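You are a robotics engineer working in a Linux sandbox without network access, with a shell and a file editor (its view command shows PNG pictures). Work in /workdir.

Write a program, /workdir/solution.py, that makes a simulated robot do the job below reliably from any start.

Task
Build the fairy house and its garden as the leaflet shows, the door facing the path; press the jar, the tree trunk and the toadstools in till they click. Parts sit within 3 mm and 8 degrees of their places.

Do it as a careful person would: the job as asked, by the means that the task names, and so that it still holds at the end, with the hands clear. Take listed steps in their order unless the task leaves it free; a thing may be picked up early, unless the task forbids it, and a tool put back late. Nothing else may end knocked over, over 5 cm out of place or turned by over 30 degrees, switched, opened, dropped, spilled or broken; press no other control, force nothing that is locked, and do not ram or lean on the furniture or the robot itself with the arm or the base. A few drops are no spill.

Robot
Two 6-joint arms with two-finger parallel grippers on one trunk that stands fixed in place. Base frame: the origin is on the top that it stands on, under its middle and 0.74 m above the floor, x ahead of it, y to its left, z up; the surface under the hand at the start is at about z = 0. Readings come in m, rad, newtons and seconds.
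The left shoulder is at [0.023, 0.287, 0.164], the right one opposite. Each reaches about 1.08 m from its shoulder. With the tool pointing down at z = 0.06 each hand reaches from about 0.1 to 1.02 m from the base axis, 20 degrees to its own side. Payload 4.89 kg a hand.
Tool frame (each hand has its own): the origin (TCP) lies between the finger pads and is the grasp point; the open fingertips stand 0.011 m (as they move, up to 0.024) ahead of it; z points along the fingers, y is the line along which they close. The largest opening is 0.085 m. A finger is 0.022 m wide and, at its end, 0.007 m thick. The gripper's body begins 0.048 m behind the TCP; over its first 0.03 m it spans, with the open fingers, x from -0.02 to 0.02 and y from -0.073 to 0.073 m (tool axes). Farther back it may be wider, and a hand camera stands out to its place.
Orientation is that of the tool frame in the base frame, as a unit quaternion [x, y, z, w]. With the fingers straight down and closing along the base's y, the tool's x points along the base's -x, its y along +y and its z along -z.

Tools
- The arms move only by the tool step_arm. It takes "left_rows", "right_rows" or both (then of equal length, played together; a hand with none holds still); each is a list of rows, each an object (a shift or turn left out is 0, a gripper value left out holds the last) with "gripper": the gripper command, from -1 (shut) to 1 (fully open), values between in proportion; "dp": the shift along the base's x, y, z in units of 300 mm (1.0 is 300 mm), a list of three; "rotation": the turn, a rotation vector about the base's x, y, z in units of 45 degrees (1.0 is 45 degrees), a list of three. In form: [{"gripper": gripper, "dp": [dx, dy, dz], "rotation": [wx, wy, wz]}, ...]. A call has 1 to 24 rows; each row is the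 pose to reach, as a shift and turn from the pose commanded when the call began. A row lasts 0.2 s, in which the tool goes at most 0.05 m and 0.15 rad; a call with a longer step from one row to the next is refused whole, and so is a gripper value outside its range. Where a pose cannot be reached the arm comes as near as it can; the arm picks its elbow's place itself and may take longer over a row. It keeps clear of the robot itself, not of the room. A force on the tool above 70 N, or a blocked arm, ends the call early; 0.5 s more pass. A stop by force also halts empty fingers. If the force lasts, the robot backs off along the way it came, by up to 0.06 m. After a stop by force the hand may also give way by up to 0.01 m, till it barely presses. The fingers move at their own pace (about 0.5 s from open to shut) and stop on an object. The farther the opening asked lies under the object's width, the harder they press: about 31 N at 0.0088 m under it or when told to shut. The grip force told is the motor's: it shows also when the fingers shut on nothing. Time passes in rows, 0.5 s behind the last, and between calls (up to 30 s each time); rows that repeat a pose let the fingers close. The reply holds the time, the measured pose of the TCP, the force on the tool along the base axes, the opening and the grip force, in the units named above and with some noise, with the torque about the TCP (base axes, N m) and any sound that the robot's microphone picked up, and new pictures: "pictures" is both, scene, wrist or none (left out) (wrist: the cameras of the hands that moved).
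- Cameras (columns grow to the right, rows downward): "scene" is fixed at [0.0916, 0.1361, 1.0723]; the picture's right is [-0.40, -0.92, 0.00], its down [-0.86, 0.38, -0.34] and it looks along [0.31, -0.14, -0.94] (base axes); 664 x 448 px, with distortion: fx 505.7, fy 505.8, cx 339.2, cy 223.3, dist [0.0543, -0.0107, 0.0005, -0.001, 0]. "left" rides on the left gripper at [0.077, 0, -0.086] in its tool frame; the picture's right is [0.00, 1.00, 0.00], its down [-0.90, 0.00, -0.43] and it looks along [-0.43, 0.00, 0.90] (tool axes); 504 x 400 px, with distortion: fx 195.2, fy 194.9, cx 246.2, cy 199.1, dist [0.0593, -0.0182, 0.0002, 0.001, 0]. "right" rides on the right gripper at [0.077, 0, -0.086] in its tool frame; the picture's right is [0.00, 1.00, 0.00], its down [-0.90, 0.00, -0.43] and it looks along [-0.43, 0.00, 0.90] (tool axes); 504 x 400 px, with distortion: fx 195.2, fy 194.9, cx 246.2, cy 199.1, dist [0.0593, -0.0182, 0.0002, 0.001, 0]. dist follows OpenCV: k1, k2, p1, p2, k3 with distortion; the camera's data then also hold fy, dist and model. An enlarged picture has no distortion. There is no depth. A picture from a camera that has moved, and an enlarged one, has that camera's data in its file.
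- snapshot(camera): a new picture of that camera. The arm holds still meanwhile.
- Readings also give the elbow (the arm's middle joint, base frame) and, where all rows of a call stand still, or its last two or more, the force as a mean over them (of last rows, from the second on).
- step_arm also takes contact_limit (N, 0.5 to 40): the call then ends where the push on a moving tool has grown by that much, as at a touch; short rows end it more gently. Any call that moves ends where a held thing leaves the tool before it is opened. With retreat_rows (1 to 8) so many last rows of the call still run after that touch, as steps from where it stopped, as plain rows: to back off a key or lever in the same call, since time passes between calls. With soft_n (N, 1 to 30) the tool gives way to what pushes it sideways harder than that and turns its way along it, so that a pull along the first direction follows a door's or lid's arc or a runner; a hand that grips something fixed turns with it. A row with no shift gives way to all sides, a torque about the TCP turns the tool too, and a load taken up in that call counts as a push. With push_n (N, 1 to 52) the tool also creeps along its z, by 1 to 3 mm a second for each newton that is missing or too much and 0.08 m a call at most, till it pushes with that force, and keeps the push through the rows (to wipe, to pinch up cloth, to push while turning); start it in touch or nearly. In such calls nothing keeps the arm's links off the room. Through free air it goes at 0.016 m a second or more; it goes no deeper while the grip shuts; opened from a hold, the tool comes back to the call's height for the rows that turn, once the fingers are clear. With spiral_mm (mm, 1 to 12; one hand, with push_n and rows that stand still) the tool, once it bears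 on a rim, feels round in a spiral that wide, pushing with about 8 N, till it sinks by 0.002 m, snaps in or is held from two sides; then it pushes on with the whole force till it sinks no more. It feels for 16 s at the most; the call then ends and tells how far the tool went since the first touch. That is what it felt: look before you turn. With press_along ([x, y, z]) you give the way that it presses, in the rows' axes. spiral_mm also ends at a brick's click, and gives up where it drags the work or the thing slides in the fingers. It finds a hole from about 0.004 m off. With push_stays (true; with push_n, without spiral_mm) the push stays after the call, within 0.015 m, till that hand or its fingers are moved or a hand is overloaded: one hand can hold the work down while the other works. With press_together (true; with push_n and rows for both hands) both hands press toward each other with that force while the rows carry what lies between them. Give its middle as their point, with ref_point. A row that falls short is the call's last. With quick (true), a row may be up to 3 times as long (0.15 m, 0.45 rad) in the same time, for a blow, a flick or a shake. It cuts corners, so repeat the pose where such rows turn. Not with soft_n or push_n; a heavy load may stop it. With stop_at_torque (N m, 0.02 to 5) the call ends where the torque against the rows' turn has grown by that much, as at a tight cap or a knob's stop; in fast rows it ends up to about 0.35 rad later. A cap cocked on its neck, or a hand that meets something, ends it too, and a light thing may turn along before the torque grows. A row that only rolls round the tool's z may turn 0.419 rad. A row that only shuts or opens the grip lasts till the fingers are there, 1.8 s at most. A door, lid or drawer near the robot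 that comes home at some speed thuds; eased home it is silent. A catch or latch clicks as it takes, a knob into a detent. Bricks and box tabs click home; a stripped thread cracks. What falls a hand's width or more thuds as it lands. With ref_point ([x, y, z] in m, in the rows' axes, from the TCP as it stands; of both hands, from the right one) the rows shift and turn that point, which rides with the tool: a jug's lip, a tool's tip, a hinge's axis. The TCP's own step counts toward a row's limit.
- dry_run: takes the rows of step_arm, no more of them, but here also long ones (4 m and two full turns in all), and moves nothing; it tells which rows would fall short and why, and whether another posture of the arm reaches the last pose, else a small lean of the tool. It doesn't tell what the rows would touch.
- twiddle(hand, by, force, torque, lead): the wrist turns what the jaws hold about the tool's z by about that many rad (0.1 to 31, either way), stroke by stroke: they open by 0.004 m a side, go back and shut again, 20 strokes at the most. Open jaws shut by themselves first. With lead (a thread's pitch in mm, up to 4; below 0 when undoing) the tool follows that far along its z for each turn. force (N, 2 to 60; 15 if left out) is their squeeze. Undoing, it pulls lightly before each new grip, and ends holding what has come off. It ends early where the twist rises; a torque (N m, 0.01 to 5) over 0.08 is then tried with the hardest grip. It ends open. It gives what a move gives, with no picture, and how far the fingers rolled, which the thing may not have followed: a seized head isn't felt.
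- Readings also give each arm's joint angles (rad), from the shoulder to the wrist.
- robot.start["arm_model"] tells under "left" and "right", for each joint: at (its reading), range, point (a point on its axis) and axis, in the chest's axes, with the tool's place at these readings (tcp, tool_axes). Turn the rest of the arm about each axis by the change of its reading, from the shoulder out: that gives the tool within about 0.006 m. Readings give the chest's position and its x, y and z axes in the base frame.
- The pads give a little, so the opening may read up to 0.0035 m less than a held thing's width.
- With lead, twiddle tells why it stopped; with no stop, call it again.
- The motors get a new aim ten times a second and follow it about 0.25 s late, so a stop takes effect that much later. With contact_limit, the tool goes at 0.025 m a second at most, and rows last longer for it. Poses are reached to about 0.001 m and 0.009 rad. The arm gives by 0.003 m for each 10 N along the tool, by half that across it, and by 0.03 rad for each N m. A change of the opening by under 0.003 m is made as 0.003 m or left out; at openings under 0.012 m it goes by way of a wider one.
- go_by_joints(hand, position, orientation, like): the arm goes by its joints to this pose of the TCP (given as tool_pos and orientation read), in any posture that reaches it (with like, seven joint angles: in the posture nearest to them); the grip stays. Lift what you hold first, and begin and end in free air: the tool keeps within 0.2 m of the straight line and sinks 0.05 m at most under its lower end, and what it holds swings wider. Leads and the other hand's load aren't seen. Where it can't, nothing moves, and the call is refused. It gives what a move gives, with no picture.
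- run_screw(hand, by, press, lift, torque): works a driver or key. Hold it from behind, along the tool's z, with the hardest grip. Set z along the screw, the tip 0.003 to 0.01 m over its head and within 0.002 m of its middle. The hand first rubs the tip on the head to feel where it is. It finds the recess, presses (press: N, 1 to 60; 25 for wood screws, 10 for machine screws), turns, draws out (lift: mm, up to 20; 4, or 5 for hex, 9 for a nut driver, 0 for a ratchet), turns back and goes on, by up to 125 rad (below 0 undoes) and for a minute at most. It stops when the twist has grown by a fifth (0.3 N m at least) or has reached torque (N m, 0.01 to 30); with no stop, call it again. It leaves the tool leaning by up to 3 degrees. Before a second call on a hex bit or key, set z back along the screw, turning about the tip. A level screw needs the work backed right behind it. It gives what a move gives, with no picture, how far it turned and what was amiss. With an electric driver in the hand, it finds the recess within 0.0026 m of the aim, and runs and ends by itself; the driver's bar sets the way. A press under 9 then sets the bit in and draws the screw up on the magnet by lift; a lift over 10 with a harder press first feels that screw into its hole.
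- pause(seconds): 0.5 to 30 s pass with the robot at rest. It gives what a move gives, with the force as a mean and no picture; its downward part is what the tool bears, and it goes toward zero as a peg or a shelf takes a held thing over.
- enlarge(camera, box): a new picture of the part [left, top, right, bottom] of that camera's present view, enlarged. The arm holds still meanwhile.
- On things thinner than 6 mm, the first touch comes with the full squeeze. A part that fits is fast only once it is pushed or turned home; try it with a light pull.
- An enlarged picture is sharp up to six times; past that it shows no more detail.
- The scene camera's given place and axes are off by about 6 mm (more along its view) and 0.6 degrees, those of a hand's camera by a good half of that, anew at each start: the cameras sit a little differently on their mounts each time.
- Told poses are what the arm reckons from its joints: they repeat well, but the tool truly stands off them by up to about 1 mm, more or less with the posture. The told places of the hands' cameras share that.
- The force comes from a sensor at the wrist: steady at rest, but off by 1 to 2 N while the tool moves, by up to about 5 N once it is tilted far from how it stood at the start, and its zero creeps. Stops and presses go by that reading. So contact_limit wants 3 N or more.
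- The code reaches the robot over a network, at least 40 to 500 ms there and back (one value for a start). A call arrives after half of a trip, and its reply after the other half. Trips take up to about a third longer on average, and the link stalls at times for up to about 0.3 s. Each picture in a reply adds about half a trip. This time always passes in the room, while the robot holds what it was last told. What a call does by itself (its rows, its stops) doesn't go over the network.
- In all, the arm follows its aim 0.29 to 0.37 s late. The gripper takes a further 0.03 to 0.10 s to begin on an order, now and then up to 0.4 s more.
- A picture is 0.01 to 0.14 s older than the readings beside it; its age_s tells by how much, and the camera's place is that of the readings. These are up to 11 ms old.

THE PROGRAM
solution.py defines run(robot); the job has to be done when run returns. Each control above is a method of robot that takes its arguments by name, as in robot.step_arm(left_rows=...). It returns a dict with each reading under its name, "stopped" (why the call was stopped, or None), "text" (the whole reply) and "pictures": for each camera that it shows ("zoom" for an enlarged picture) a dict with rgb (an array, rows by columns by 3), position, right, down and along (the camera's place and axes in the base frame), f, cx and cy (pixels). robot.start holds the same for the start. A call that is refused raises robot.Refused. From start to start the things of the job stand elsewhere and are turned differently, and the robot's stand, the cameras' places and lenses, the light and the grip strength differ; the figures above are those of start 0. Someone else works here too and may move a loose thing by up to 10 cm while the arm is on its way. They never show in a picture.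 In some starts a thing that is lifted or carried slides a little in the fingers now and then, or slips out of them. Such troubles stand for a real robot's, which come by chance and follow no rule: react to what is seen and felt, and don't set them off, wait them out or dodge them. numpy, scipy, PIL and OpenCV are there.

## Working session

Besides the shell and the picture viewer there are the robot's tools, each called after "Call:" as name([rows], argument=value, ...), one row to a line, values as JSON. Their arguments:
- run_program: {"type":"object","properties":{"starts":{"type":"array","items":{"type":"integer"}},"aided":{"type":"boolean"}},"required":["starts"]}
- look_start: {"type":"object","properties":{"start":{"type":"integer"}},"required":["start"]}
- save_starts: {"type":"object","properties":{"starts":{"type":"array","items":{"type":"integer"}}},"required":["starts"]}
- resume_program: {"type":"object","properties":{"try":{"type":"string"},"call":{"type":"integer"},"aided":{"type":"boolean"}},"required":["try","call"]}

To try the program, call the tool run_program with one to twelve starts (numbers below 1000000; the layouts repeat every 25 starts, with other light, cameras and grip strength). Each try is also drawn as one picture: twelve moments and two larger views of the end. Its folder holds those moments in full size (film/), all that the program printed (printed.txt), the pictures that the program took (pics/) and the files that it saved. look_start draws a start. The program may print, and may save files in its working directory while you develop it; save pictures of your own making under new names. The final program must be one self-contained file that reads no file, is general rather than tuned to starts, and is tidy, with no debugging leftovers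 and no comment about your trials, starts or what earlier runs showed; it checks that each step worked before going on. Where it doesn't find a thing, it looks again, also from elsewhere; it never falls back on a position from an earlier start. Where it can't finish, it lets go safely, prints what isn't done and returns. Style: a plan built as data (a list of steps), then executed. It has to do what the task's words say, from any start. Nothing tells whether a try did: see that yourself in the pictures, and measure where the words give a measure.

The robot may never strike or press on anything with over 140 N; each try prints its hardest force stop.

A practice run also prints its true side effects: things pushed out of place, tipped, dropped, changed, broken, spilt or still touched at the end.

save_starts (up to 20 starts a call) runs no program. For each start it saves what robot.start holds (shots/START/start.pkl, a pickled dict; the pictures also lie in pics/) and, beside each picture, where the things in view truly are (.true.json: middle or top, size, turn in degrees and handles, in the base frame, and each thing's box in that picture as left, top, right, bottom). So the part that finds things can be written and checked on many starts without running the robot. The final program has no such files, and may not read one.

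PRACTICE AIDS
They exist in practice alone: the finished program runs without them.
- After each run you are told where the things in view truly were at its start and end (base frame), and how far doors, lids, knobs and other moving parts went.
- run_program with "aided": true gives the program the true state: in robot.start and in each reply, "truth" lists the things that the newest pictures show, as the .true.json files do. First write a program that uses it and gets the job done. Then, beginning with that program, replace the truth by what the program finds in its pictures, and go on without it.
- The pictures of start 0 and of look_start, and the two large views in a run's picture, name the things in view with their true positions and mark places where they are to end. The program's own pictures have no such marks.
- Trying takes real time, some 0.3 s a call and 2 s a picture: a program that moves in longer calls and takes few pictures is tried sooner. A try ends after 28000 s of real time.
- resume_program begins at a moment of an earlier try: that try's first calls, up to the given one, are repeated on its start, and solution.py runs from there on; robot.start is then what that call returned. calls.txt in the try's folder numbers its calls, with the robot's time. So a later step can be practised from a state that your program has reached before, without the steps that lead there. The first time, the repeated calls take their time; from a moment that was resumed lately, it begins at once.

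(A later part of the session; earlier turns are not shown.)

```bash
cd /workdir; wc -l src/*.py; cat src/75_grasp.py
```

```text
    87 src/00_head.py
   171 src/10_shapes.py
   121 src/20_arm.py
   174 src/30_room.py
   172 src/40_motion.py
    33 src/45_colour.py
   115 src/50_view.py
   126 src/55_fit.py
   194 src/60_search.py
    76 src/65_label.py
   214 src/70_find.py
   233 src/75_grasp.py
   194 src/80_handle.py
   148 src/90_plan.py
  2058 total
# ---------------------------------------------------------------- choosing grasps

# The holds of a pad on a spot, with their costs: how far the spot lies off its middle, and behind its tip.
OFFSETS, DEPTHS = {0: 0, -4: 0.4, 4: 0.4, -7: 1.2, 7: 1.2}, {7: 0, 10: 0.1, 4.5: 0.6, 3: 1.5}
FULL = {(offset, depth): OFFSETS[offset] + DEPTHS[depth] for depth in DEPTHS for offset in OFFSETS}
CORNER = {(offset, 1.5): 0 for offset in (-8.5, -7, 7, 8.5)}

# A grip, in millimetres and degrees: the height on the part's axis that the pads close on, the part's width there,
# the turns of the closing line about that axis (None for any), the most pitch, how little it is liked, and the holds.
Grip = namedtuple("Grip", "height width turns pitch cost holds", defaults=(None, 140, 0, FULL))
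ANY_TURN = range(0, 360, 15)
GRIPS = {
    "candle": [Grip(13, 35.8)],
    "jar": [Grip(62, 58, pitch=60), Grip(46, 58, cost=0.2)],
    "yellow toadstool": [Grip(31, 26)],
    "red toadstool": [Grip(31, 26)],
    "trunk": [Grip(42, 14.3), Grip(28, 15.5, cost=0.5)],
    "crown": [Grip(19, 42.8)],
    "bird": [Grip(18.3, 16.3, (70, 80, 90, 100, 110, 250, 260, 270, 280, 290))],
    "roof": [Grip(43, 21, pitch=15)],
    "pot": [Grip(26, 16)],
    "fence": [Grip(32, 6.3, (0, 180), 30), Grip(27, 58, (90, 270), cost=1), Grip(33, 58, (90, 270), 90, 4, CORNER)],
    "arch": [Grip(62, 8.6, (0, 180), 30), Grip(38, 42.6, (90, 270), cost=1), Grip(42, 42.6, (90, 270), 90, 4, CORNER)],
}
BIRD_NECK, HEAD_AND_BEAK = 0.0256, 0.014
LYING = {"jar": 90, "yellow toadstool": 73, "red toadstool": 73, "trunk": 88, "pot": 86, "candle": 90, "bird": 84}
SLACK, MOST_LEAN, MOST_SLANT = 0.004, 92, 0.45
DROPS = {0: 0, 0.003: 1.5, 0.006: 4}                 # how far above its seat a part may be let go, and the cost

# Tool poses in the part's frame, their costs, and the width between the shut pads.
Family = namedtuple("Family", "tools costs width")
Move = namedtuple("Move", "cost hand grip family pick_opening end put_opening")


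def closing_turns(pose, choice):
    """The turns about a part's axis, out of a choice or else any, at which the closing line lies about level."""
    up = pose[2, :3]
    turns = (heading(up) if norm(up[:2]) > 0.01 else 0) + np.array(ANY_TURN) if choice is None else choice
    return [yaw for yaw in turns if abs(up @ turn("z", yaw)[:3, 1]) < (0.06 if choice is None else MOST_SLANT)]


def head_grasps(bird, pose):
    """The families of grasps that take a lying bird by its head and beak, with the pads' edges clear of its tail."""
    head = bird.points[bird.points[:, 2] > BIRD_NECK]
    for yaw in closing_turns(pose, None) if pose[2, 2] < 0.5 else ():
        across = head @ turn("z", yaw)[:3, 1]
        width, middle = min(np.ptp(across), HEAD_AND_BEAK), (across.min() + across.max()) / 2
        pitches, depths = np.array(list(product((82, 86, 90, 97, 104, 110), (7.5, 6.5, 5.5, 4.5)))).T
        tools = [shift(z=BIRD_NECK) @ tool_facing(yaw, pitch) @ shift(0.011, middle, depth * MM - fingertip(width))
                 for pitch, depth in zip(pitches, depths)]
        yield Family(np.array(tools), 8 - depths, width)


def grasps(thing, pose):
    """The families of grasps by which a part in a pose can be put into its seat."""
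    for grip in GRIPS[thing.kind]:
        turns, width = closing_turns(pose, grip.turns), grip.width * MM
        pitches = [pitch for pitch in np.arange(-135, 136, 7.5) if abs(pitch) <= grip.pitch]
        aims = np.array([shift(z=grip.height * MM) @ tool_facing(yaw, pitch) for yaw in turns for pitch in pitches])
        nudges = np.array([shift(offset * MM, 0, depth * MM - fingertip(width)) for offset, depth in grip.holds])
        if len(aims):
            costs = grip.cost + np.tile([*grip.holds.values()], len(aims))
            yield Family((aims[:, None] @ nudges).reshape(-1, 4, 4), costs, width)
    if thing.kind == "bird":
        yield from head_grasps(thing, pose)


def contacts(points, up):
    """Where closing pads meet some points, and how unsafe that hold is; all is given from between the fingertips."""
    x, y, z = points.T
    well_inside = (np.abs(x) < 0.0085) & (z < -0.0025) & (z > -0.033)
    under = [(np.abs(x - drop * up[0]) < 0.0125) & (z - drop * up[2] < 0.0015) for drop in np.arange(0, 0.03, 0.005)]
    if not well_inside.any() or z[under[0]].min() < -0.055:
        return 0, 0, np.inf
    low, high = y[well_inside].min(), y[well_inside].max()
    a, b = (points[well_inside & (np.abs(y - side) < 0.0004), ::2] for side in (low, high))
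    askew = norm(np.maximum(np.maximum(a.min(axis=0) - b.max(axis=0), b.min(axis=0) - a.max(axis=0)), 0))
    in_the_way = np.ptp(y[np.any(under, axis=0)]) - (high - low)
    on_tips = sum(norm(np.ptp(patch, axis=0)) < 0.002 for patch in (a, b))
    return low, high, (8 * askew / max(high - low, MM)) ** 2 + 5 * in_the_way / MM + 3 * on_tips


def pinches(thing, pose, most_unsafe):
    """The families of other grasps, with a level closing line, for getting a part out of a tight place."""
    points = moved(pose, np.vstack([piece.wire(thing.radius / 20) for piece in thing.pieces if piece.faces is None]))
    sites, centre = moved(pose, np.outer(np.linspace(0, 2, 7), thing.middle)), moved(pose, thing.middle)[0]
    found, floor = {}, points[:, 2].min() + 2 * UNDER_FINGERS
    asides = MM * np.array([0, -3, 3, -6, 6, -8, 8])
    for site, yaw, pitch, aside in product(sites, ANY_TURN, range(-68, 69, 17), asides):
        tips = shift(*site) @ tool_facing(heading(pose[:3, 2]) + yaw, pitch) @ shift(aside, 0, 0.007)
        tips = raised(tips, floor + 0.011 * abs(tips[2, 0]))
        low, high, cost = contacts(moved(inv(tips), points), tips[2, :3])
        if cost < most_unsafe and 0.005 < (width := round((high - low) / 0.002) * 0.002) < WIDEST - SLACK:
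            cost += 1 + 60 * norm(np.cross(site - centre, tips[:3, 1])) + (aside / 0.006) ** 2
            tool = inv(pose) @ tips @ shift(0, (low + high) / 2, -fingertip(width))
            found.setdefault(width, []).append((tool, cost))
    return [Family(*map(np.array, zip(*grips)), width) for width, grips in found.items()]


def lean_cost(ups, tools):
    """The cost of each tool pose (rows) for each way that may be up in the part's frame (columns)."""
    lean, sideways = np.degrees(np.arccos(np.clip(-tools[:, :3, 2] @ ups.T, -1, 1))), np.abs(tools[:, :3, 1] @ ups.T)
    return np.where((lean < MOST_LEAN) & (sideways < MOST_SLANT), 0.5 * (lean / 30) ** 2 + 10 * sideways, np.inf)


def tightness(room):
    return np.interp(room, (0, *FINGER_ROOM), (1e3, 2, 0.8, 0.3, 0))


class Planner:
    """Chooses a hand and a grasp."""

    def __init__(self, arms):
        self.arms, self.room = arms, arms.room

    def best_move(self, thing, start, ends, families):
        """The best way of taking a part from one pose to any of some others; None if there is none."""
        best, ends = None, np.array(ends).reshape(-1, 4, 4)
        ups, which = np.unique(ends[:, 2, :3].round(4), axis=0, return_inverse=True)
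        for family in families if len(ends) else ():
            costs = family.costs + self.room.whims(len(family.costs))
            costs = costs[:, None] + lean_cost(start[None, 2, :3], family.tools) + lean_cost(ups, family.tools)
            least = costs.min(axis=1)
            costs[costs > least[:, None] + 2] = np.inf
            order = np.argsort(least)[:np.isfinite(least).sum()]
            batches = np.array_split(order, len(order) * max(len(ends) // len(ups), 8) // 1500 + 1)
            for batch, hand in product(batches, PARKED):
                if len(batch) == 0 or best and least[batch[0]] + 0.3 > best.cost:
                    break
                pairs = costs[batch][:, which.ravel()]
                move = self.best_of(thing, hand, start, ends, family, family.tools[batch], pairs)
                best = move if move and (best is None or move.cost < best.cost) else best
        return best

    def best_of(self, thing, hand, start, ends, family, grips, costs):
        opening = family.width + SLACK
        pick_room = self.room.finger_room(hand, start @ grips, opening, thing)
        rows, columns = np.nonzero(np.isfinite(costs) & (pick_room > 0)[:, None])
        if len(rows) == 0:
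            return None
        puts = ends[columns] @ grips[rows]
        put_room = self.room.finger_room(hand, puts, opening, thing)
        first, last = joints_for(hand, start @ grips[rows]), joints_for(hand, puts)
        effort = np.nan_to_num(0.15 * norm(last - first, axis=1) + 0.02 * (first[:, 5] ** 2 + last[:, 5] ** 2))
        effort += 0.2 * (hand != self.arms.active)
        total = costs[rows, columns] + tightness(pick_room[rows]) + tightness(put_room) + effort
        best = total.argmin()
        if put_room[best] == 0:
            return None
        pick_opening, put_opening = (min(opening + room, WIDEST) for room in (pick_room[rows[best]], put_room[best]))
        return Move(total[best], hand, grips[rows[best]], family, pick_opening, ends[columns[best]], put_opening)

    def rests(self, thing, attitudes, turns=range(0, 360, 30)):
        """Poses in which a part rests on a free spot in one of these attitudes."""
        centred = [shift(*-moved(attitude, thing.middle)[0]) @ attitude for attitude in attitudes]
        resting = [shift(z=-moved(attitude, thing.points)[:, 2].min()) @ attitude for attitude in centred]
        return [shift(*spot) @ turn("z", yaw) @ attitude
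                for spot in self.room.free_spots(thing, 6) for yaw in turns for attitude in resting]

    def best_drop(self, thing, start, choices, families):
        """The best move to a pose or to just above it.  `choices` holds lists of poses under their extra costs."""
        best = None
        for (cost, ends), (drop, drop_cost) in product(choices.items(), DROPS.items()):
            if best is None or cost + drop_cost + 1 < best.cost:
                move = self.best_move(thing, start, shift(z=drop) @ np.reshape(ends, (-1, 4, 4)), families)
                if move and (best is None or move.cost + cost + drop_cost < best.cost):
                    best = move._replace(cost=move.cost + cost + drop_cost)
        return best

    def finishing_move(self, thing, start, goals):
        """The best move to a goal; a lying bird may first go in facing any way."""
        choices = {0: goals}
        if thing.kind == "bird" and start[2, 2] < 0.9:
            choices[1.5] = [goals[0] @ turn("z", yaw) for yaw in ANY_TURN]
        return self.best_drop(thing, start, choices, list(grasps(thing, start)))

    def detour(self, thing, goals, stops, families):
        """The move to a stop from which a finishing move is possible.

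        If the best stop is of no use, an upright part tries other spots, and a lying one other bearings.
        """
        for _ in range(12):
            move = self.best_move(thing, thing.pose, stops, families)
            if move is None or self.finishing_move(thing, move.end, goals):
                return move
            varied = 3 if move.end[2, 2] > 0.99 else 2
            stops = [stop for stop in stops if norm(stop[:3, varied] - move.end[:3, varied]) > MM]
        return None

    def pinches(self, thing):
        """Other grasps; after some setbacks only the safe ones."""
        return pinches(thing, thing.pose, 16 if self.room.whim < 1 else 6)

    def aside(self, thing):
        """A move that puts a part on a free spot, lying as it does now."""
        stops = self.rests(thing, [thing.pose], range(0, 360, 60))
        return self.best_move(thing, thing.pose, stops, [*grasps(thing, thing.pose), *self.pinches(thing)])

    def plan(self, thing, goals):
        """The move to a goal or, failing that, to a pose from which there is a better way on; None if there is none."""
        if move := self.finishing_move(thing, thing.pose, goals):
            return move
        rolls = closing_turns(thing.pose, None) if thing.kind in LYING else ()
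        lying = self.rests(thing, [turn("y", -LYING[thing.kind]) @ turn("z", -roll) for roll in rolls])
        elsewhere = self.rests(thing, [thing.pose])
        return (self.detour(thing, goals, lying or elsewhere, list(grasps(thing, thing.pose)))
                or self.detour(thing, goals, elsewhere, self.pinches(thing)) or self.aside(thing))

    def shove(self, thing):
        """A hand, and its first and last pose, for pushing a part into the open with the shut fingertips."""
        points, relief = moved(thing.pose, thing.points), self.room.relief(thing)

        def crowding(azimuth):
            path = points + direction(azimuth, 90) * np.array([0.01, 0.02, 0.04, 0.07, 0.1])[:, None, None]
            in_the_way, nearby = (np.maximum(relief.at(path, margin) - path[..., 2], 0) for margin in (0, 0.02))
            cramped = max(0, CRAMPED - from_shoulders(path[2, 0]))
            return 10 * in_the_way[:3].mean() + nearby.mean() + 0.1 * cramped + MM * self.room.whims(1)[0]

        low, high = points[:, 2].min(), points[:, 2].max()
        for azimuth in sorted(ANY_TURN, key=crowding)[:10]:
            way, tools = direction(azimuth, 90), []
            for pitch, yaw, height in product((0, -20, 20, -45, 45), (90, -90, 0, 180), (low + 0.002, high - 0.006)):
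                tips = shift(*thing.centre[:2], max(height, low + 0.002) + 0.011 * abs(np.sin(np.radians(pitch))))
                tools.append(tips @ tool_facing(azimuth + yaw, pitch) @ shift(z=-fingertip(0)))
            run_up = np.linspace(np.min((points - thing.centre) @ way) - 0.016, 0.015, 8)
            for hand in PARKED:
                rooms = [self.room.finger_room(hand, shift(*way * along) @ tools, 0, thing) for along in run_up]
                rooms.append(self.room.finger_room(hand, shift(*way * run_up[0]) @ tools, 0))
                for tool in np.array(tools)[np.all(rooms, axis=0)][:1]:
                    return hand, shift(*way * run_up[0]) @ tool, shift(*way * run_up[-1]) @ tool
        raise Setback(f"the fingers cannot get at the {thing.name}")
```

```bash
cd /workdir; cat src/20_arm.py; ls runs | tail -15
```

```text
# ---------------------------------------------------------------- arms and grippers

SHOULDER = np.array([0.06, -0.42, 0.164])      # of the right arm; the left arm is its mirror image
UPPER_ARM, FOREARM, WRIST_SIDE, WRIST_STEP, WRIST_TO_TCP = 0.425, 0.392, 0.134, 0.1, 0.242
NEAREST_WRIST = 0.16                            # from the vertical through the shoulder
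JOINT_RANGES = np.array([(-2.05, 2.05), (-1.55, 1.9), (0.3, 2.84), (-1.1, 4.7), (0.3, 2.53), (-3.0, 3.0)])
MIRROR = {"right": np.diag([1.0, 1, 1, 1]), "left": np.diag([1.0, -1, 1, 1])}
OTHER = {"right": "left", "left": "right"}
WIDEST = 0.085
CRAMPED = 0.28                                  # nearer to a shoulder than this, the fingers cannot point straight down
CAMERA = shift(0.077, 0, -0.0855) @ turn("y", -25.65) @ turn("z", 90)

# Balls (x, y, z, radius) round the parts of an arm; the heel is the forearm's end beyond the first wrist joint.
Body = namedtuple("Body", "root elbow links heel hand")


def from_shoulders(places):
    return np.hypot(places[..., 0] - SHOULDER[0], np.abs(places[..., 1]) + SHOULDER[1])


def arm_plane(swing):
    """The forward and the sideways direction of the plane in which the arm bends."""
    cos, sin = np.cos(swing), np.sin(swing)
    return np.stack([cos, sin, 0 * cos], -1), np.stack([-sin, cos, 0 * cos], -1)


def joints_for(hand, tools, spare=0.0):
    """The joint angles for tool poses; not-a-number where a pose takes a joint to within `spare` of its end."""
    tools = MIRROR[hand] @ tools @ MIRROR[hand]
    x, z = tools[..., :3, 0], tools[..., :3, 2]
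    wrist = tools[..., :3, 3] - WRIST_TO_TCP * z - SHOULDER
    with np.errstate(invalid="ignore"):
        out = norm(wrist[..., :2], axis=-1)
        out = np.where(out > NEAREST_WRIST + spare / 8, out, np.nan)
        swing = np.arctan2(wrist[..., 1], wrist[..., 0]) - np.arcsin(WRIST_SIDE / out)
        ahead, side = arm_plane(swing)
        lean = np.arctan2(-np.sum(z * ahead, -1), -z[..., 2])
        step = np.cos(lean)[..., None] * ahead - np.sin(lean)[..., None] * UP
        reach = wrist - WRIST_STEP * step
        far, high = np.sum(reach * ahead, -1), reach[..., 2]
        elbow = np.arccos((far ** 2 + high ** 2 - UPPER_ARM ** 2 - FOREARM ** 2) / (2 * UPPER_ARM * FOREARM))
        lift = np.arctan2(far, high) - np.arctan2(FOREARM * np.sin(elbow), UPPER_ARM + FOREARM * np.cos(elbow))
        roll = np.arctan2(np.sum(x * np.cross(step, z), -1), -np.sum(x * step, -1))
        joints = np.stack([swing, lift, elbow, lift + elbow - lean, np.arccos(np.sum(z * side, -1)), roll], -1)
    within = ((joints >= JOINT_RANGES[:, 0] + spare) & (joints <= JOINT_RANGES[:, 1] - spare)).all(axis=-1)
    return np.where(within[..., None], joints, np.nan)


def posture(hand, joints):
    """The tool poses and the arm's body for some sets of joint angles."""
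    swing, lift, elbow, bend, sway, roll = joints.T[..., None]
    ahead, side = arm_plane(swing[:, 0])
    upper = np.sin(lift) * ahead + np.cos(lift) * UP
    fore = np.sin(lift + elbow) * ahead + np.cos(lift + elbow) * UP
    lean = lift + elbow - bend
    step = np.cos(lean) * ahead - np.sin(lean) * UP
    z = np.cos(sway) * side - np.sin(sway) * (np.cos(lean) * UP + np.sin(lean) * ahead)
    x = np.sin(roll) * np.cross(step, z) - np.cos(roll) * step
    y = np.cross(z, x)
    base = SHOULDER + 0 * z
    knee = base + UPPER_ARM * upper + FOREARM * fore
    wrist = knee + WRIST_SIDE * side + WRIST_STEP * step
    tcp = wrist + WRIST_TO_TCP * z
    tools = np.tile(np.eye(4), (len(z), 1, 1))
    tools[:, :3] = np.stack([x, y, z, tcp], -1)

    def balls(*rods):
        chain = [np.c_[a + t * (b - a), np.full(len(z), r)] for a, b, r, n in rods for t in np.linspace(0, 1, n)]
        return np.stack(chain, axis=1) @ MIRROR[hand]

    return MIRROR[hand] @ tools @ MIRROR[hand], Body(
        root=balls((base - 0.13 * UP, base + 0.02 * UP, 0.06, 5),
                   (base + 0.038 * side, base + 0.158 * side, 0.06, 4),
                   (base + 0.138 * side, base + 0.138 * side + UPPER_ARM * upper, 0.05, 14)),
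        elbow=balls((knee - FOREARM * fore, knee - 0.27 * fore, 0.045, 4)),
        links=balls((knee - 0.23 * fore, knee - 0.03 * fore, 0.042, 6),
                    (knee - 0.013 * side, knee + 0.127 * side, 0.04, 5),
                    (wrist - 0.11 * step, wrist + 0.01 * step, 0.04, 4),
                    (wrist - 0.02 * z, tcp - 0.14 * z, 0.04, 4)),
        heel=balls((knee + 0.025 * fore, knee, 0.06, 1)),
        hand=balls((tcp - 0.115 * z, tcp - 0.09 * z, 0.04, 2),
                   (tcp - 0.07 * z - 0.055 * y, tcp - 0.07 * z + 0.055 * y, 0.02, 4),
                   (tcp - 0.05 * y, tcp + 0.05 * y, 0.015, 4),
                   (tcp + 0.08 * x - 0.093 * z, tcp, 0.025, 1)))


def apart(balls, others):
    """The least distance between two sets of balls."""
    between = norm(balls[..., :, None, :3] - others[..., None, :, :3], axis=-1)
    return (between - balls[..., :, None, 3] - others[..., None, :, 3]).min(axis=(-1, -2))


def fingertip(opening):
    """How far the fingertips stand ahead of the TCP."""
    return float(np.sqrt(0.0571 ** 2 - (opening / 2 - 0.005) ** 2)) - 0.0321


def skin(xs, ys, zs, pitch):
    """Points on the faces of a box, and on those of its mirror image on the other finger's side."""
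    axes = [np.linspace(a, b, int(np.ceil(abs(b - a) / pitch)) + 1) for a, b in (xs, ys, zs)]
    points = np.array(list(product(*axes)))
    points = points[((points == points.min(axis=0)) | (points == points.max(axis=0))).any(axis=1)]
    return [points, points * (1, -1, 1)]


Gripper = namedtuple("Gripper", "fingers body pieces")


@lru_cache(maxsize=None)
def gripper(opening):
    """Points on the fingers and on the rest of the hand, and the pieces that its own camera sees."""
    inner, tip = opening / 2, fingertip(opening)
    fingers = (skin((-0.011, 0.011), (inner, inner + 0.0075), (tip - 0.006, tip), 0.004)
               + skin((-0.011, 0.011), (inner, inner + 0.015), (tip - 0.038, tip - 0.008), 0.005))
    links = (skin((-0.016, 0.016), (inner, inner + 0.03), (tip - 0.055, tip - 0.042), 0.01)
             + skin((-0.02, 0.02), (0.0, 0.04 + opening / 2.6), (-0.08, -0.045), 0.012))
    camera = skin((0.062, 0.094), (0.0, 0.022), (-0.112, -0.078), 0.012)
    barrel = [np.c_[0.038 * circle(20), np.full(20, z)] for z in np.arange(-0.15, -0.06, 0.012)]
    return Gripper(np.vstack(fingers), np.vstack(links + camera + barrel), [Piece("hand", p) for p in fingers + links])


030_start111
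030_start40
030_start66
031_start102
031_start112
031_start113
031_start114
031_start115
031_start116
031_start117
031_start118
031_start119
031_start120
031_start121
031_start122
```

```bash
cd /workdir; cat src/30_room.py src/40_motion.py
```

```text
# ---------------------------------------------------------------- what the arms must keep clear of

CELL, MAP_CORNER, MAP_SIZE = 0.002, np.array([-0.3, -0.9]), (600, 950)
NEAREST_WALL, WALL_BEHIND_LEAFLET, SIDE_WALL = 0.685, 0.225, -0.69
SHELF_DEPTH, SHELF_HEIGHT = 0.235, 0.585
ABOVE_LEAFLET, ABOVE_PARTS, PERCH = 0.28, 0.115, 0.075
CAMERA_POLE = np.array([(x, 0.0, z, 0.06) for x in (-0.03, 0.02) for z in np.arange(0, 1.0, 0.06)])
FINGER_ROOM, UNDER_FINGERS = (0.002, 0.004, 0.006, 0.010), 0.0005
SPARE = 0.006                                   # the arm stays only where it has this much more room than it needs
UNDERSIDE = np.array([direction(a, lean) for a in range(0, 360, 45) for lean in (90, 135)] + [-UP])


class Relief:
    """A height map of the given things.  Whatever stays above it can also rise straight up."""

    def __init__(self, things):
        self.heights = np.zeros(MAP_SIZE, np.float32)
        self.grown = {0: self.heights}
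        for thing in things:
            for piece in thing.pieces:
                if piece.faces is None:
                    self.add(piece, thing.pose)

    def add(self, piece, pose):
        corners = (moved(pose, piece.points)[:, :2] - MAP_CORNER) / CELL
        low = np.clip(np.floor(corners.min(axis=0)), 0, MAP_SIZE).astype(int)
        high = np.clip(np.ceil(corners.max(axis=0)) + 1, 0, MAP_SIZE).astype(int)
        window = slice(low[0], high[0]), slice(low[1], high[1])
        planes = piece.planes @ inv(pose)
        room = -(np.moveaxis(np.mgrid[window], 0, -1) * CELL + MAP_CORNER) @ planes[:, :2].T - planes[:, 3]
        upper = planes[:, 2] > 1e-6
        top = (room[..., upper] / planes[upper, 2]).min(axis=-1)
        bottom = (room[..., ~upper] / np.minimum(planes[~upper, 2], -1e-6)).max(axis=-1)
        self.heights[window] = np.maximum(self.heights[window], np.where(bottom <= top, top, 0))

    def at(self, points, margin=0.0):
        """The greatest height within a margin of each point."""
        cells = round(margin / CELL)
        if cells not in self.grown:
            disc = np.hypot(*np.mgrid[-cells:cells + 1, -cells:cells + 1]) <= cells + 0.45
            self.grown[cells] = cv2.dilate(self.heights, disc.astype(np.uint8))
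        index = np.clip(np.rint((points[..., :2] - MAP_CORNER) / CELL).astype(int), 0, np.subtract(MAP_SIZE, 1))
        return self.grown[cells][index[..., 0], index[..., 1]]

    def below(self, points, margin, height):
        """Whether each set of points keeps a margin to the sides and a height above everything."""
        return (points[..., 2] >= self.at(points, margin) + height).all(axis=-1)


class Room:
    """The things whose places are known, the walls, and the robot itself."""

    def __init__(self, things):
        self.things = {thing.name: thing for thing in things}
        self.parts = [thing for thing in things if thing.kind not in SUPPORTS]
        self.slab, self.leaflet = self.things["slab"], self.things["leaflet"]
        self.held = None
        self.resting_arm = {}
        self.reliefs = {}
        self.random, self.whim = np.random.default_rng(0), 0.0

    def whims(self, count):
        """Chance costs that grow with each setback, so that a new attempt differs from the last."""
        return self.whim * self.random.random(count)

    def known(self, but=None):
        return [thing for thing in self.things.values() if thing.pose is not None and thing is not but]

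    def missing(self):
        return [part for part in self.parts if part.pose is None and part is not self.held]

    def neighbours(self, thing):
        """The loose parts that may be in the way of fingers that reach for a thing, the nearest first."""
        gaps = {part: norm(part.centre - thing.centre) - part.radius - thing.radius
                for part in self.known(thing) if part in self.parts and not part.built}
        return sorted((part for part in gaps if gaps[part] < 0.03), key=gaps.get)

    def relief_of(self, things):
        key = b"".join(thing.pose.tobytes() for thing in things)
        if key not in self.reliefs:
            self.reliefs = dict(list(self.reliefs.items())[-2:])
            self.reliefs[key] = Relief(things)
        return self.reliefs[key]

    def relief(self, but=None):
        return self.relief_of(self.known(but))

    def ground(self, place):
        """What a part at a place may rest on: the supports or, high up, what has been built."""
        perched = place[2] > PERCH
        return self.relief_of([thing for thing in self.known() if thing.kind in SUPPORTS or thing.built and perched])

    def settled(self, thing, pose):
        """The pose of a lying part with a slight gap between it and the ground taken out."""
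        points = moved(pose, thing.points)
        above = np.min(points[:, 2] - self.ground(points[0]).at(points))
        return shift(z=-above) @ pose if pose[2, 2] < 0.9 and abs(above) < 0.0022 else pose

    def reachable(self, hand, tools, spare=0.0):
        """Whether the arm can take each tool pose, clear of the robot, the walls, the shelf and the things."""
        joints = joints_for(hand, tools, 8 * spare)
        free = ~np.isnan(joints[:, 0])
        if free.any():
            body = posture(hand, joints[free])[1]
            wall = max(NEAREST_WALL, 0 if self.leaflet.pose is None else self.leaflet.pose[0, 3] + WALL_BEHIND_LEAFLET)
            x, y, z, radius = np.moveaxis(np.hstack(body) + (0, 0, 0, spare), -1, 0)
            shelf = (x + radius > wall - SHELF_DEPTH) & (z + radius > SHELF_HEIGHT)
            good = ~(shelf | (x + radius > wall - 0.02) | (y - radius < SIDE_WALL)).any(axis=1)
            good &= apart(np.hstack([body.links, body.hand]), body.root) > 0.037 + spare
            good &= apart(np.hstack(body[1:]), self.resting_arm[OTHER[hand]]) > 0.066 + spare
            good &= apart(np.hstack(body[1:]), CAMERA_POLE) > 0.034 + spare
            good &= apart(body.root, CAMERA_POLE) > 0.03 + spare
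            low = np.hstack([body.elbow, body.links, body.heel])[:, :, None]
            under = (low[..., :3] + low[..., 3:] * UNDERSIDE).reshape(len(low), -1, 3)
            free[free] = good & self.relief().below(under, 0.018 + spare, 0.014 + spare)
        return free

    def finger_room(self, hand, tools, opening, but=None, spare=SPARE):
        """The sideways room that the fingers have in each tool pose; 0 where they cannot come down to it."""
        fingers, body, _ = gripper(round(opening, 3))
        relief = self.relief(but)
        free = ~np.isnan(joints_for(hand, tools)[:, 0])
        free[free] = relief.below(moved(tools[free], fingers), FINGER_ROOM[0], UNDER_FINGERS)
        free[free] = relief.below(moved(tools[free], body), 0.006, 0.005)
        for lift in (0, 0.04, 0.08):
            free[free] = self.reachable(hand, shift(z=lift) @ tools[free], spare)
        room = np.zeros(len(tools))
        points = moved(tools[free], fingers)
        room[free] = np.max([margin * relief.below(points, margin, UNDER_FINGERS) for margin in FINGER_ROOM], axis=0)
        return room

    def aloft(self, hand, tools, opening, load=None, spare=0.0):
        """Whether the hand, with the points of what it carries, is well clear of everything in each pose."""
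        points = moved(tools, np.vstack(gripper(round(opening, 3))[:2] + (() if load is None else (load,))))
        floor = ABOVE_LEAFLET if self.leaflet.pose is None else ABOVE_PARTS if self.missing() else 0
        free = self.relief().below(points, 0.016, 0.015) & (points[..., 2].min(axis=-1, initial=1) > floor)
        free[free] = self.reachable(hand, tools[free], spare)
        return free

    def hover(self, hand, tool, opening, load=None):
        """The lowest pose straight above a tool pose in which the hand is well clear of everything."""
        tools = np.array([shift(z=height) @ tool for height in np.arange(0.016, 0.3, 0.004)])
        for tool in tools[self.aloft(hand, tools, opening, load)]:
            return shift(z=0.002) @ tool
        raise Setback("there is no room for the hand above the place")

    def in_sight(self, hand, tools, target, radius):
        """Whether the arms leave the hand's camera a free view of a ball, from each of some reachable tool poses."""
        along = np.linspace(0, 0.9, 10)[:, None]
        cone = target + along * ((tools @ CAMERA)[:, None, :3, 3] - target)
        cone = np.dstack([cone, np.broadcast_to(min(radius, 0.03) * (1 - along), (len(tools), 10, 1))])
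        arm = np.hstack(posture(hand, joints_for(hand, tools))[1][:-1])
        return (apart(cone, arm) > 0) & (apart(cone, self.resting_arm[OTHER[hand]]) > 0)

    def free_spots(self, thing, count):
        """Level places, well apart, where the thing can be put down with the most room round it."""
        relief, middle = self.relief(thing), self.slab.centre
        spots = np.array(list(product(np.arange(0.18, self.leaflet.pose[0, 3], 0.015),
                                      middle[1] + np.arange(-0.36, 0.36, 0.015), [0.0])))
        spots[:, 2] = relief.at(spots)
        radii = np.arange(0.004, 0.11, 0.008)
        rises = relief.at(spots[:, None, None] + radii[:, None, None] * np.c_[circle(48), np.zeros(48)], 0.004)
        rises = rises - spots[:, 2, None, None]
        level = (np.abs(rises[:, radii < thing.radius + 0.01]) < 0.001).all(axis=(1, 2)) & (spots[:, 2] < 0.025)
        level &= from_shoulders(spots) > CRAMPED
        crowding = np.clip(rises.max(axis=2) / 0.03, 0, 1) @ (0.004 / radii)
        cost = 3 * crowding + 2 * norm(spots - thing.centre, axis=1) + 2 * norm(spots - middle, axis=1)
        chosen = []
        for spot in spots[level][np.argsort(cost[level])]:
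            if len(chosen) < count and all(norm(spot - other) > 0.05 for other in [thing.centre, *chosen]):
                chosen.append(spot)
        return chosen


# ---------------------------------------------------------------- moving the arms

PARKED = {"left": shift(0.38, 0.58, 0.27) @ tool_facing(0), "right": shift(0.38, -0.52, 0.27) @ tool_facing(0)}
OVER_THE_LEAFLET = 0.286    # the height at which the open fingers pass over it, and the wrist under the shelf
ROW_SHIFT, ROW_TURN, ROWS_A_CALL = 0.04, 0.135, 20
TOUCH = 4.5                 # newtons
GIVE = 0.0003               # how far the arm gives under a push along the tool, per newton


def line(start, end, step=ROW_SHIFT):
    """Evenly spaced poses after `start`, up to `end`."""
    offset, spin = gap(start, end)
    count = int(max(1, np.ceil(norm(offset) / step), np.ceil(norm(spin) / ROW_TURN)))
    return between(start, end, np.arange(1, count + 1) / count)


def swing(hand, start, end):
    """Poses after `start`, up to `end`, for an even motion of the joints, if both are within reach."""
    first, last = joints_for(hand, np.array([start, end]))
    if np.isnan(first + last).any():
        return line(start, end)

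    def poses(count):
        return posture(hand, np.linspace(first, last, count + 1))[0]

    trial = poses(12)
    longest = max(max(norm(offset) / ROW_SHIFT, norm(spin) / ROW_TURN) for offset, spin in map(gap, trial, trial[1:]))
    return poses(int(np.ceil(max(12 * longest, np.abs(last - first).max() / 0.2, 1))))[1:]


def raised(pose, height):
    return shift(z=max(0.0, height - pose[2, 3])) @ pose


class Arms:
    """Moves one arm at a time while the other is parked."""

    def __init__(self, robot, room):
        self.robot, self.room = robot, room
        self.reading = robot.start
        self.active, self.stops = None, []
        self.load = None                # points of the part in the active hand, in the tool's frame
        self.idle_force = np.zeros(3)
        self.clicks = 0
        for hand, pose in PARKED.items():
            room.resting_arm[hand] = np.hstack(posture(hand, joints_for(hand, pose[None]))[1])[0]

    def tool(self, hand):
        pose = shift(*self.reading[hand + "_tool_pos"])
        pose[:3, :3] = Rotation.from_quat(self.reading[hand + "_orientation"]).as_matrix()
        return pose

    def opening(self, hand):
        return float(np.clip(self.reading[hand + "_width"], 0, WIDEST))

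    def above(self, hand, pose):
        return self.tool(hand)[2, 3] - pose[2, 3]

    def send(self, hand, rows, **options):
        """Runs one call, and tells why it was stopped, if it was.  After a pop, no part counts as clicked in."""
        try:
            self.reading = self.robot.step_arm(**{hand + "_rows": rows}, **options)
        except self.robot.Refused as refusal:
            raise Setback(f"the robot refused a move ({refusal})") from refusal
        heard = "".join(said for said in self.reading["text"].splitlines() if said.startswith("heard"))
        self.clicks += "snap" in heard or "click" in heard
        for part in self.room.parts if "pop" in heard else ():
            part.clicked = False
        return self.reading["stopped"]

    def run(self, hand, poses, **options):
        """Goes through some poses, and tells why the arm stopped on the way, if it did."""
        for part in np.array_split(poses, int(np.ceil(len(poses) / ROWS_A_CALL))):
            rows = [{"dp": list(offset / 0.3), "rotation": list(spin / (np.pi / 4))}
                    for offset, spin in (gap(self.tool(hand), pose) for pose in part)]
            if stopped := self.send(hand, rows + rows[-1:], **options):
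                return stopped
            if norm(gap(self.tool(hand), part[-1])[0]) > 0.008:
                raise Setback("the arm fell short of its aim")
        return None

    def follow(self, hand, poses):
        """Moves through free air."""
        if stopped := self.run(hand, poses):
            raise Setback(stopped)

    def straight(self, hand, pose, step=ROW_SHIFT):
        self.follow(hand, line(self.tool(hand), pose, step))

    def lower(self, hand, pose):
        """Goes down to a pose until something is touched, slowly at the end; gives the height still to go."""
        self.idle_force = np.array(self.reading[hand + "_force"])
        near = shift(z=min(0.014, self.above(hand, pose))) @ pose
        self.run(hand, np.r_[line(self.tool(hand), near, 0.005), line(near, pose, 0.002)], contact_limit=TOUCH)
        return self.above(hand, pose)

    def press(self, hand, force, travel):
        """Presses straight down, step by step, up to a force or a travel; after a click only lightly."""
        start, aim, clicks = self.tool(hand)[:3, 3], np.zeros(3), self.clicks
        for _ in range(20):
            felt, gone = self.reading[hand + "_force"] - self.idle_force, self.tool(hand)[:3, 3] - start
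            lacking = (force if self.clicks == clicks else min(force, 2 * TOUCH)) - felt[2]
            if lacking < 0 or -gone[2] > travel:
                break
            step = np.r_[np.clip((GIVE * felt[:2] - gone[:2]) / 2, -MM, MM), -min(GIVE * lacking + MM, 0.0025)]
            aim = aim + step
            if self.send(hand, [{"dp": list(step / 0.3)}]):
                return
        self.send(hand, [{"dp": list((self.tool(hand)[:3, 3] - start - aim) / 0.3)}])

    def feel_for_hole(self, hand):
        self.send(hand, [{}] * 5, push_n=2 * TOUCH, press_along=[0, 0, -1], spiral_mm=4)

    def grip(self, hand, opening):
        if abs(opening - self.opening(hand)) > 0.002:
            self.send(hand, [{"gripper": float(np.clip(2 * opening / WIDEST - 1, -1, 1))}])

    def route(self, hand, start, end):
        """The lowest free way: straight up, across, straight down.  None if there is none."""
        for height in np.arange(min(start[2, 3], end[2, 3]), 0.46, 0.025):
            a, b = raised(start, height), raised(end, height)
            if not self.room.reachable(hand, np.r_[line(start, a), line(end, b)]).all():
                continue
            for across in (line(a, b), swing(hand, a, b)):
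                finely = np.concatenate([[a]] + [line(p, q, 0.014) for p, q in zip([a, *across], across)])
                if self.room.aloft(hand, finely, self.opening(hand), self.load if hand == self.active else None).all():
                    legs = [(start, line(start, a)), (a, across), (b, line(b, end))]
                    return [poses for first, poses in legs if not np.allclose(first, poses[-1], atol=3e-4)]
        return None

    def way(self, hand, start, end):
        """A route, if need be by way of the middle of the arm's reach."""
        if (legs := self.route(hand, start, end)) is not None:
            return legs
        for x, height in product((0.38, 0.3), (0.26, 0.32)):
            middle = MIRROR[hand] @ shift(x, -0.16, height) @ tool_facing(0) @ MIRROR[hand]
            halves = self.route(hand, start, middle), self.route(hand, middle, end)
            if None not in halves:
                return halves[0] + halves[1]
        return None

    def take(self, hand):
        if self.active not in (None, hand):
            self.park()
        self.active = hand

    def go(self, hand, end):
        """Moves to a pose; out of a corner the arm first goes back by its last few stops."""
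        self.take(hand)
        here, legs = self.tool(hand), []
        for stop in [here, *self.stops[:4]]:
            if (back := self.route(hand, here, stop)) is not None:
                here, legs = stop, legs + back
                if (onward := self.way(hand, here, end)) is not None:
                    self.stops.insert(0, end)
                    for poses in legs + onward:
                        self.follow(hand, poses)
                    return
        raise Setback("there is no free way for the arm")

    def park(self):
        if self.active:
            self.go(self.active, PARKED[self.active])
            self.active, self.stops = None, []

    def clear_the_table(self):
        """Parks both arms; a hand may start behind the leaflet, so it goes over it."""
        for hand, parked in PARKED.items():
            for pose in (raised(self.tool(hand), OVER_THE_LEAFLET), raised(parked, OVER_THE_LEAFLET), parked):
                self.straight(hand, pose)
```

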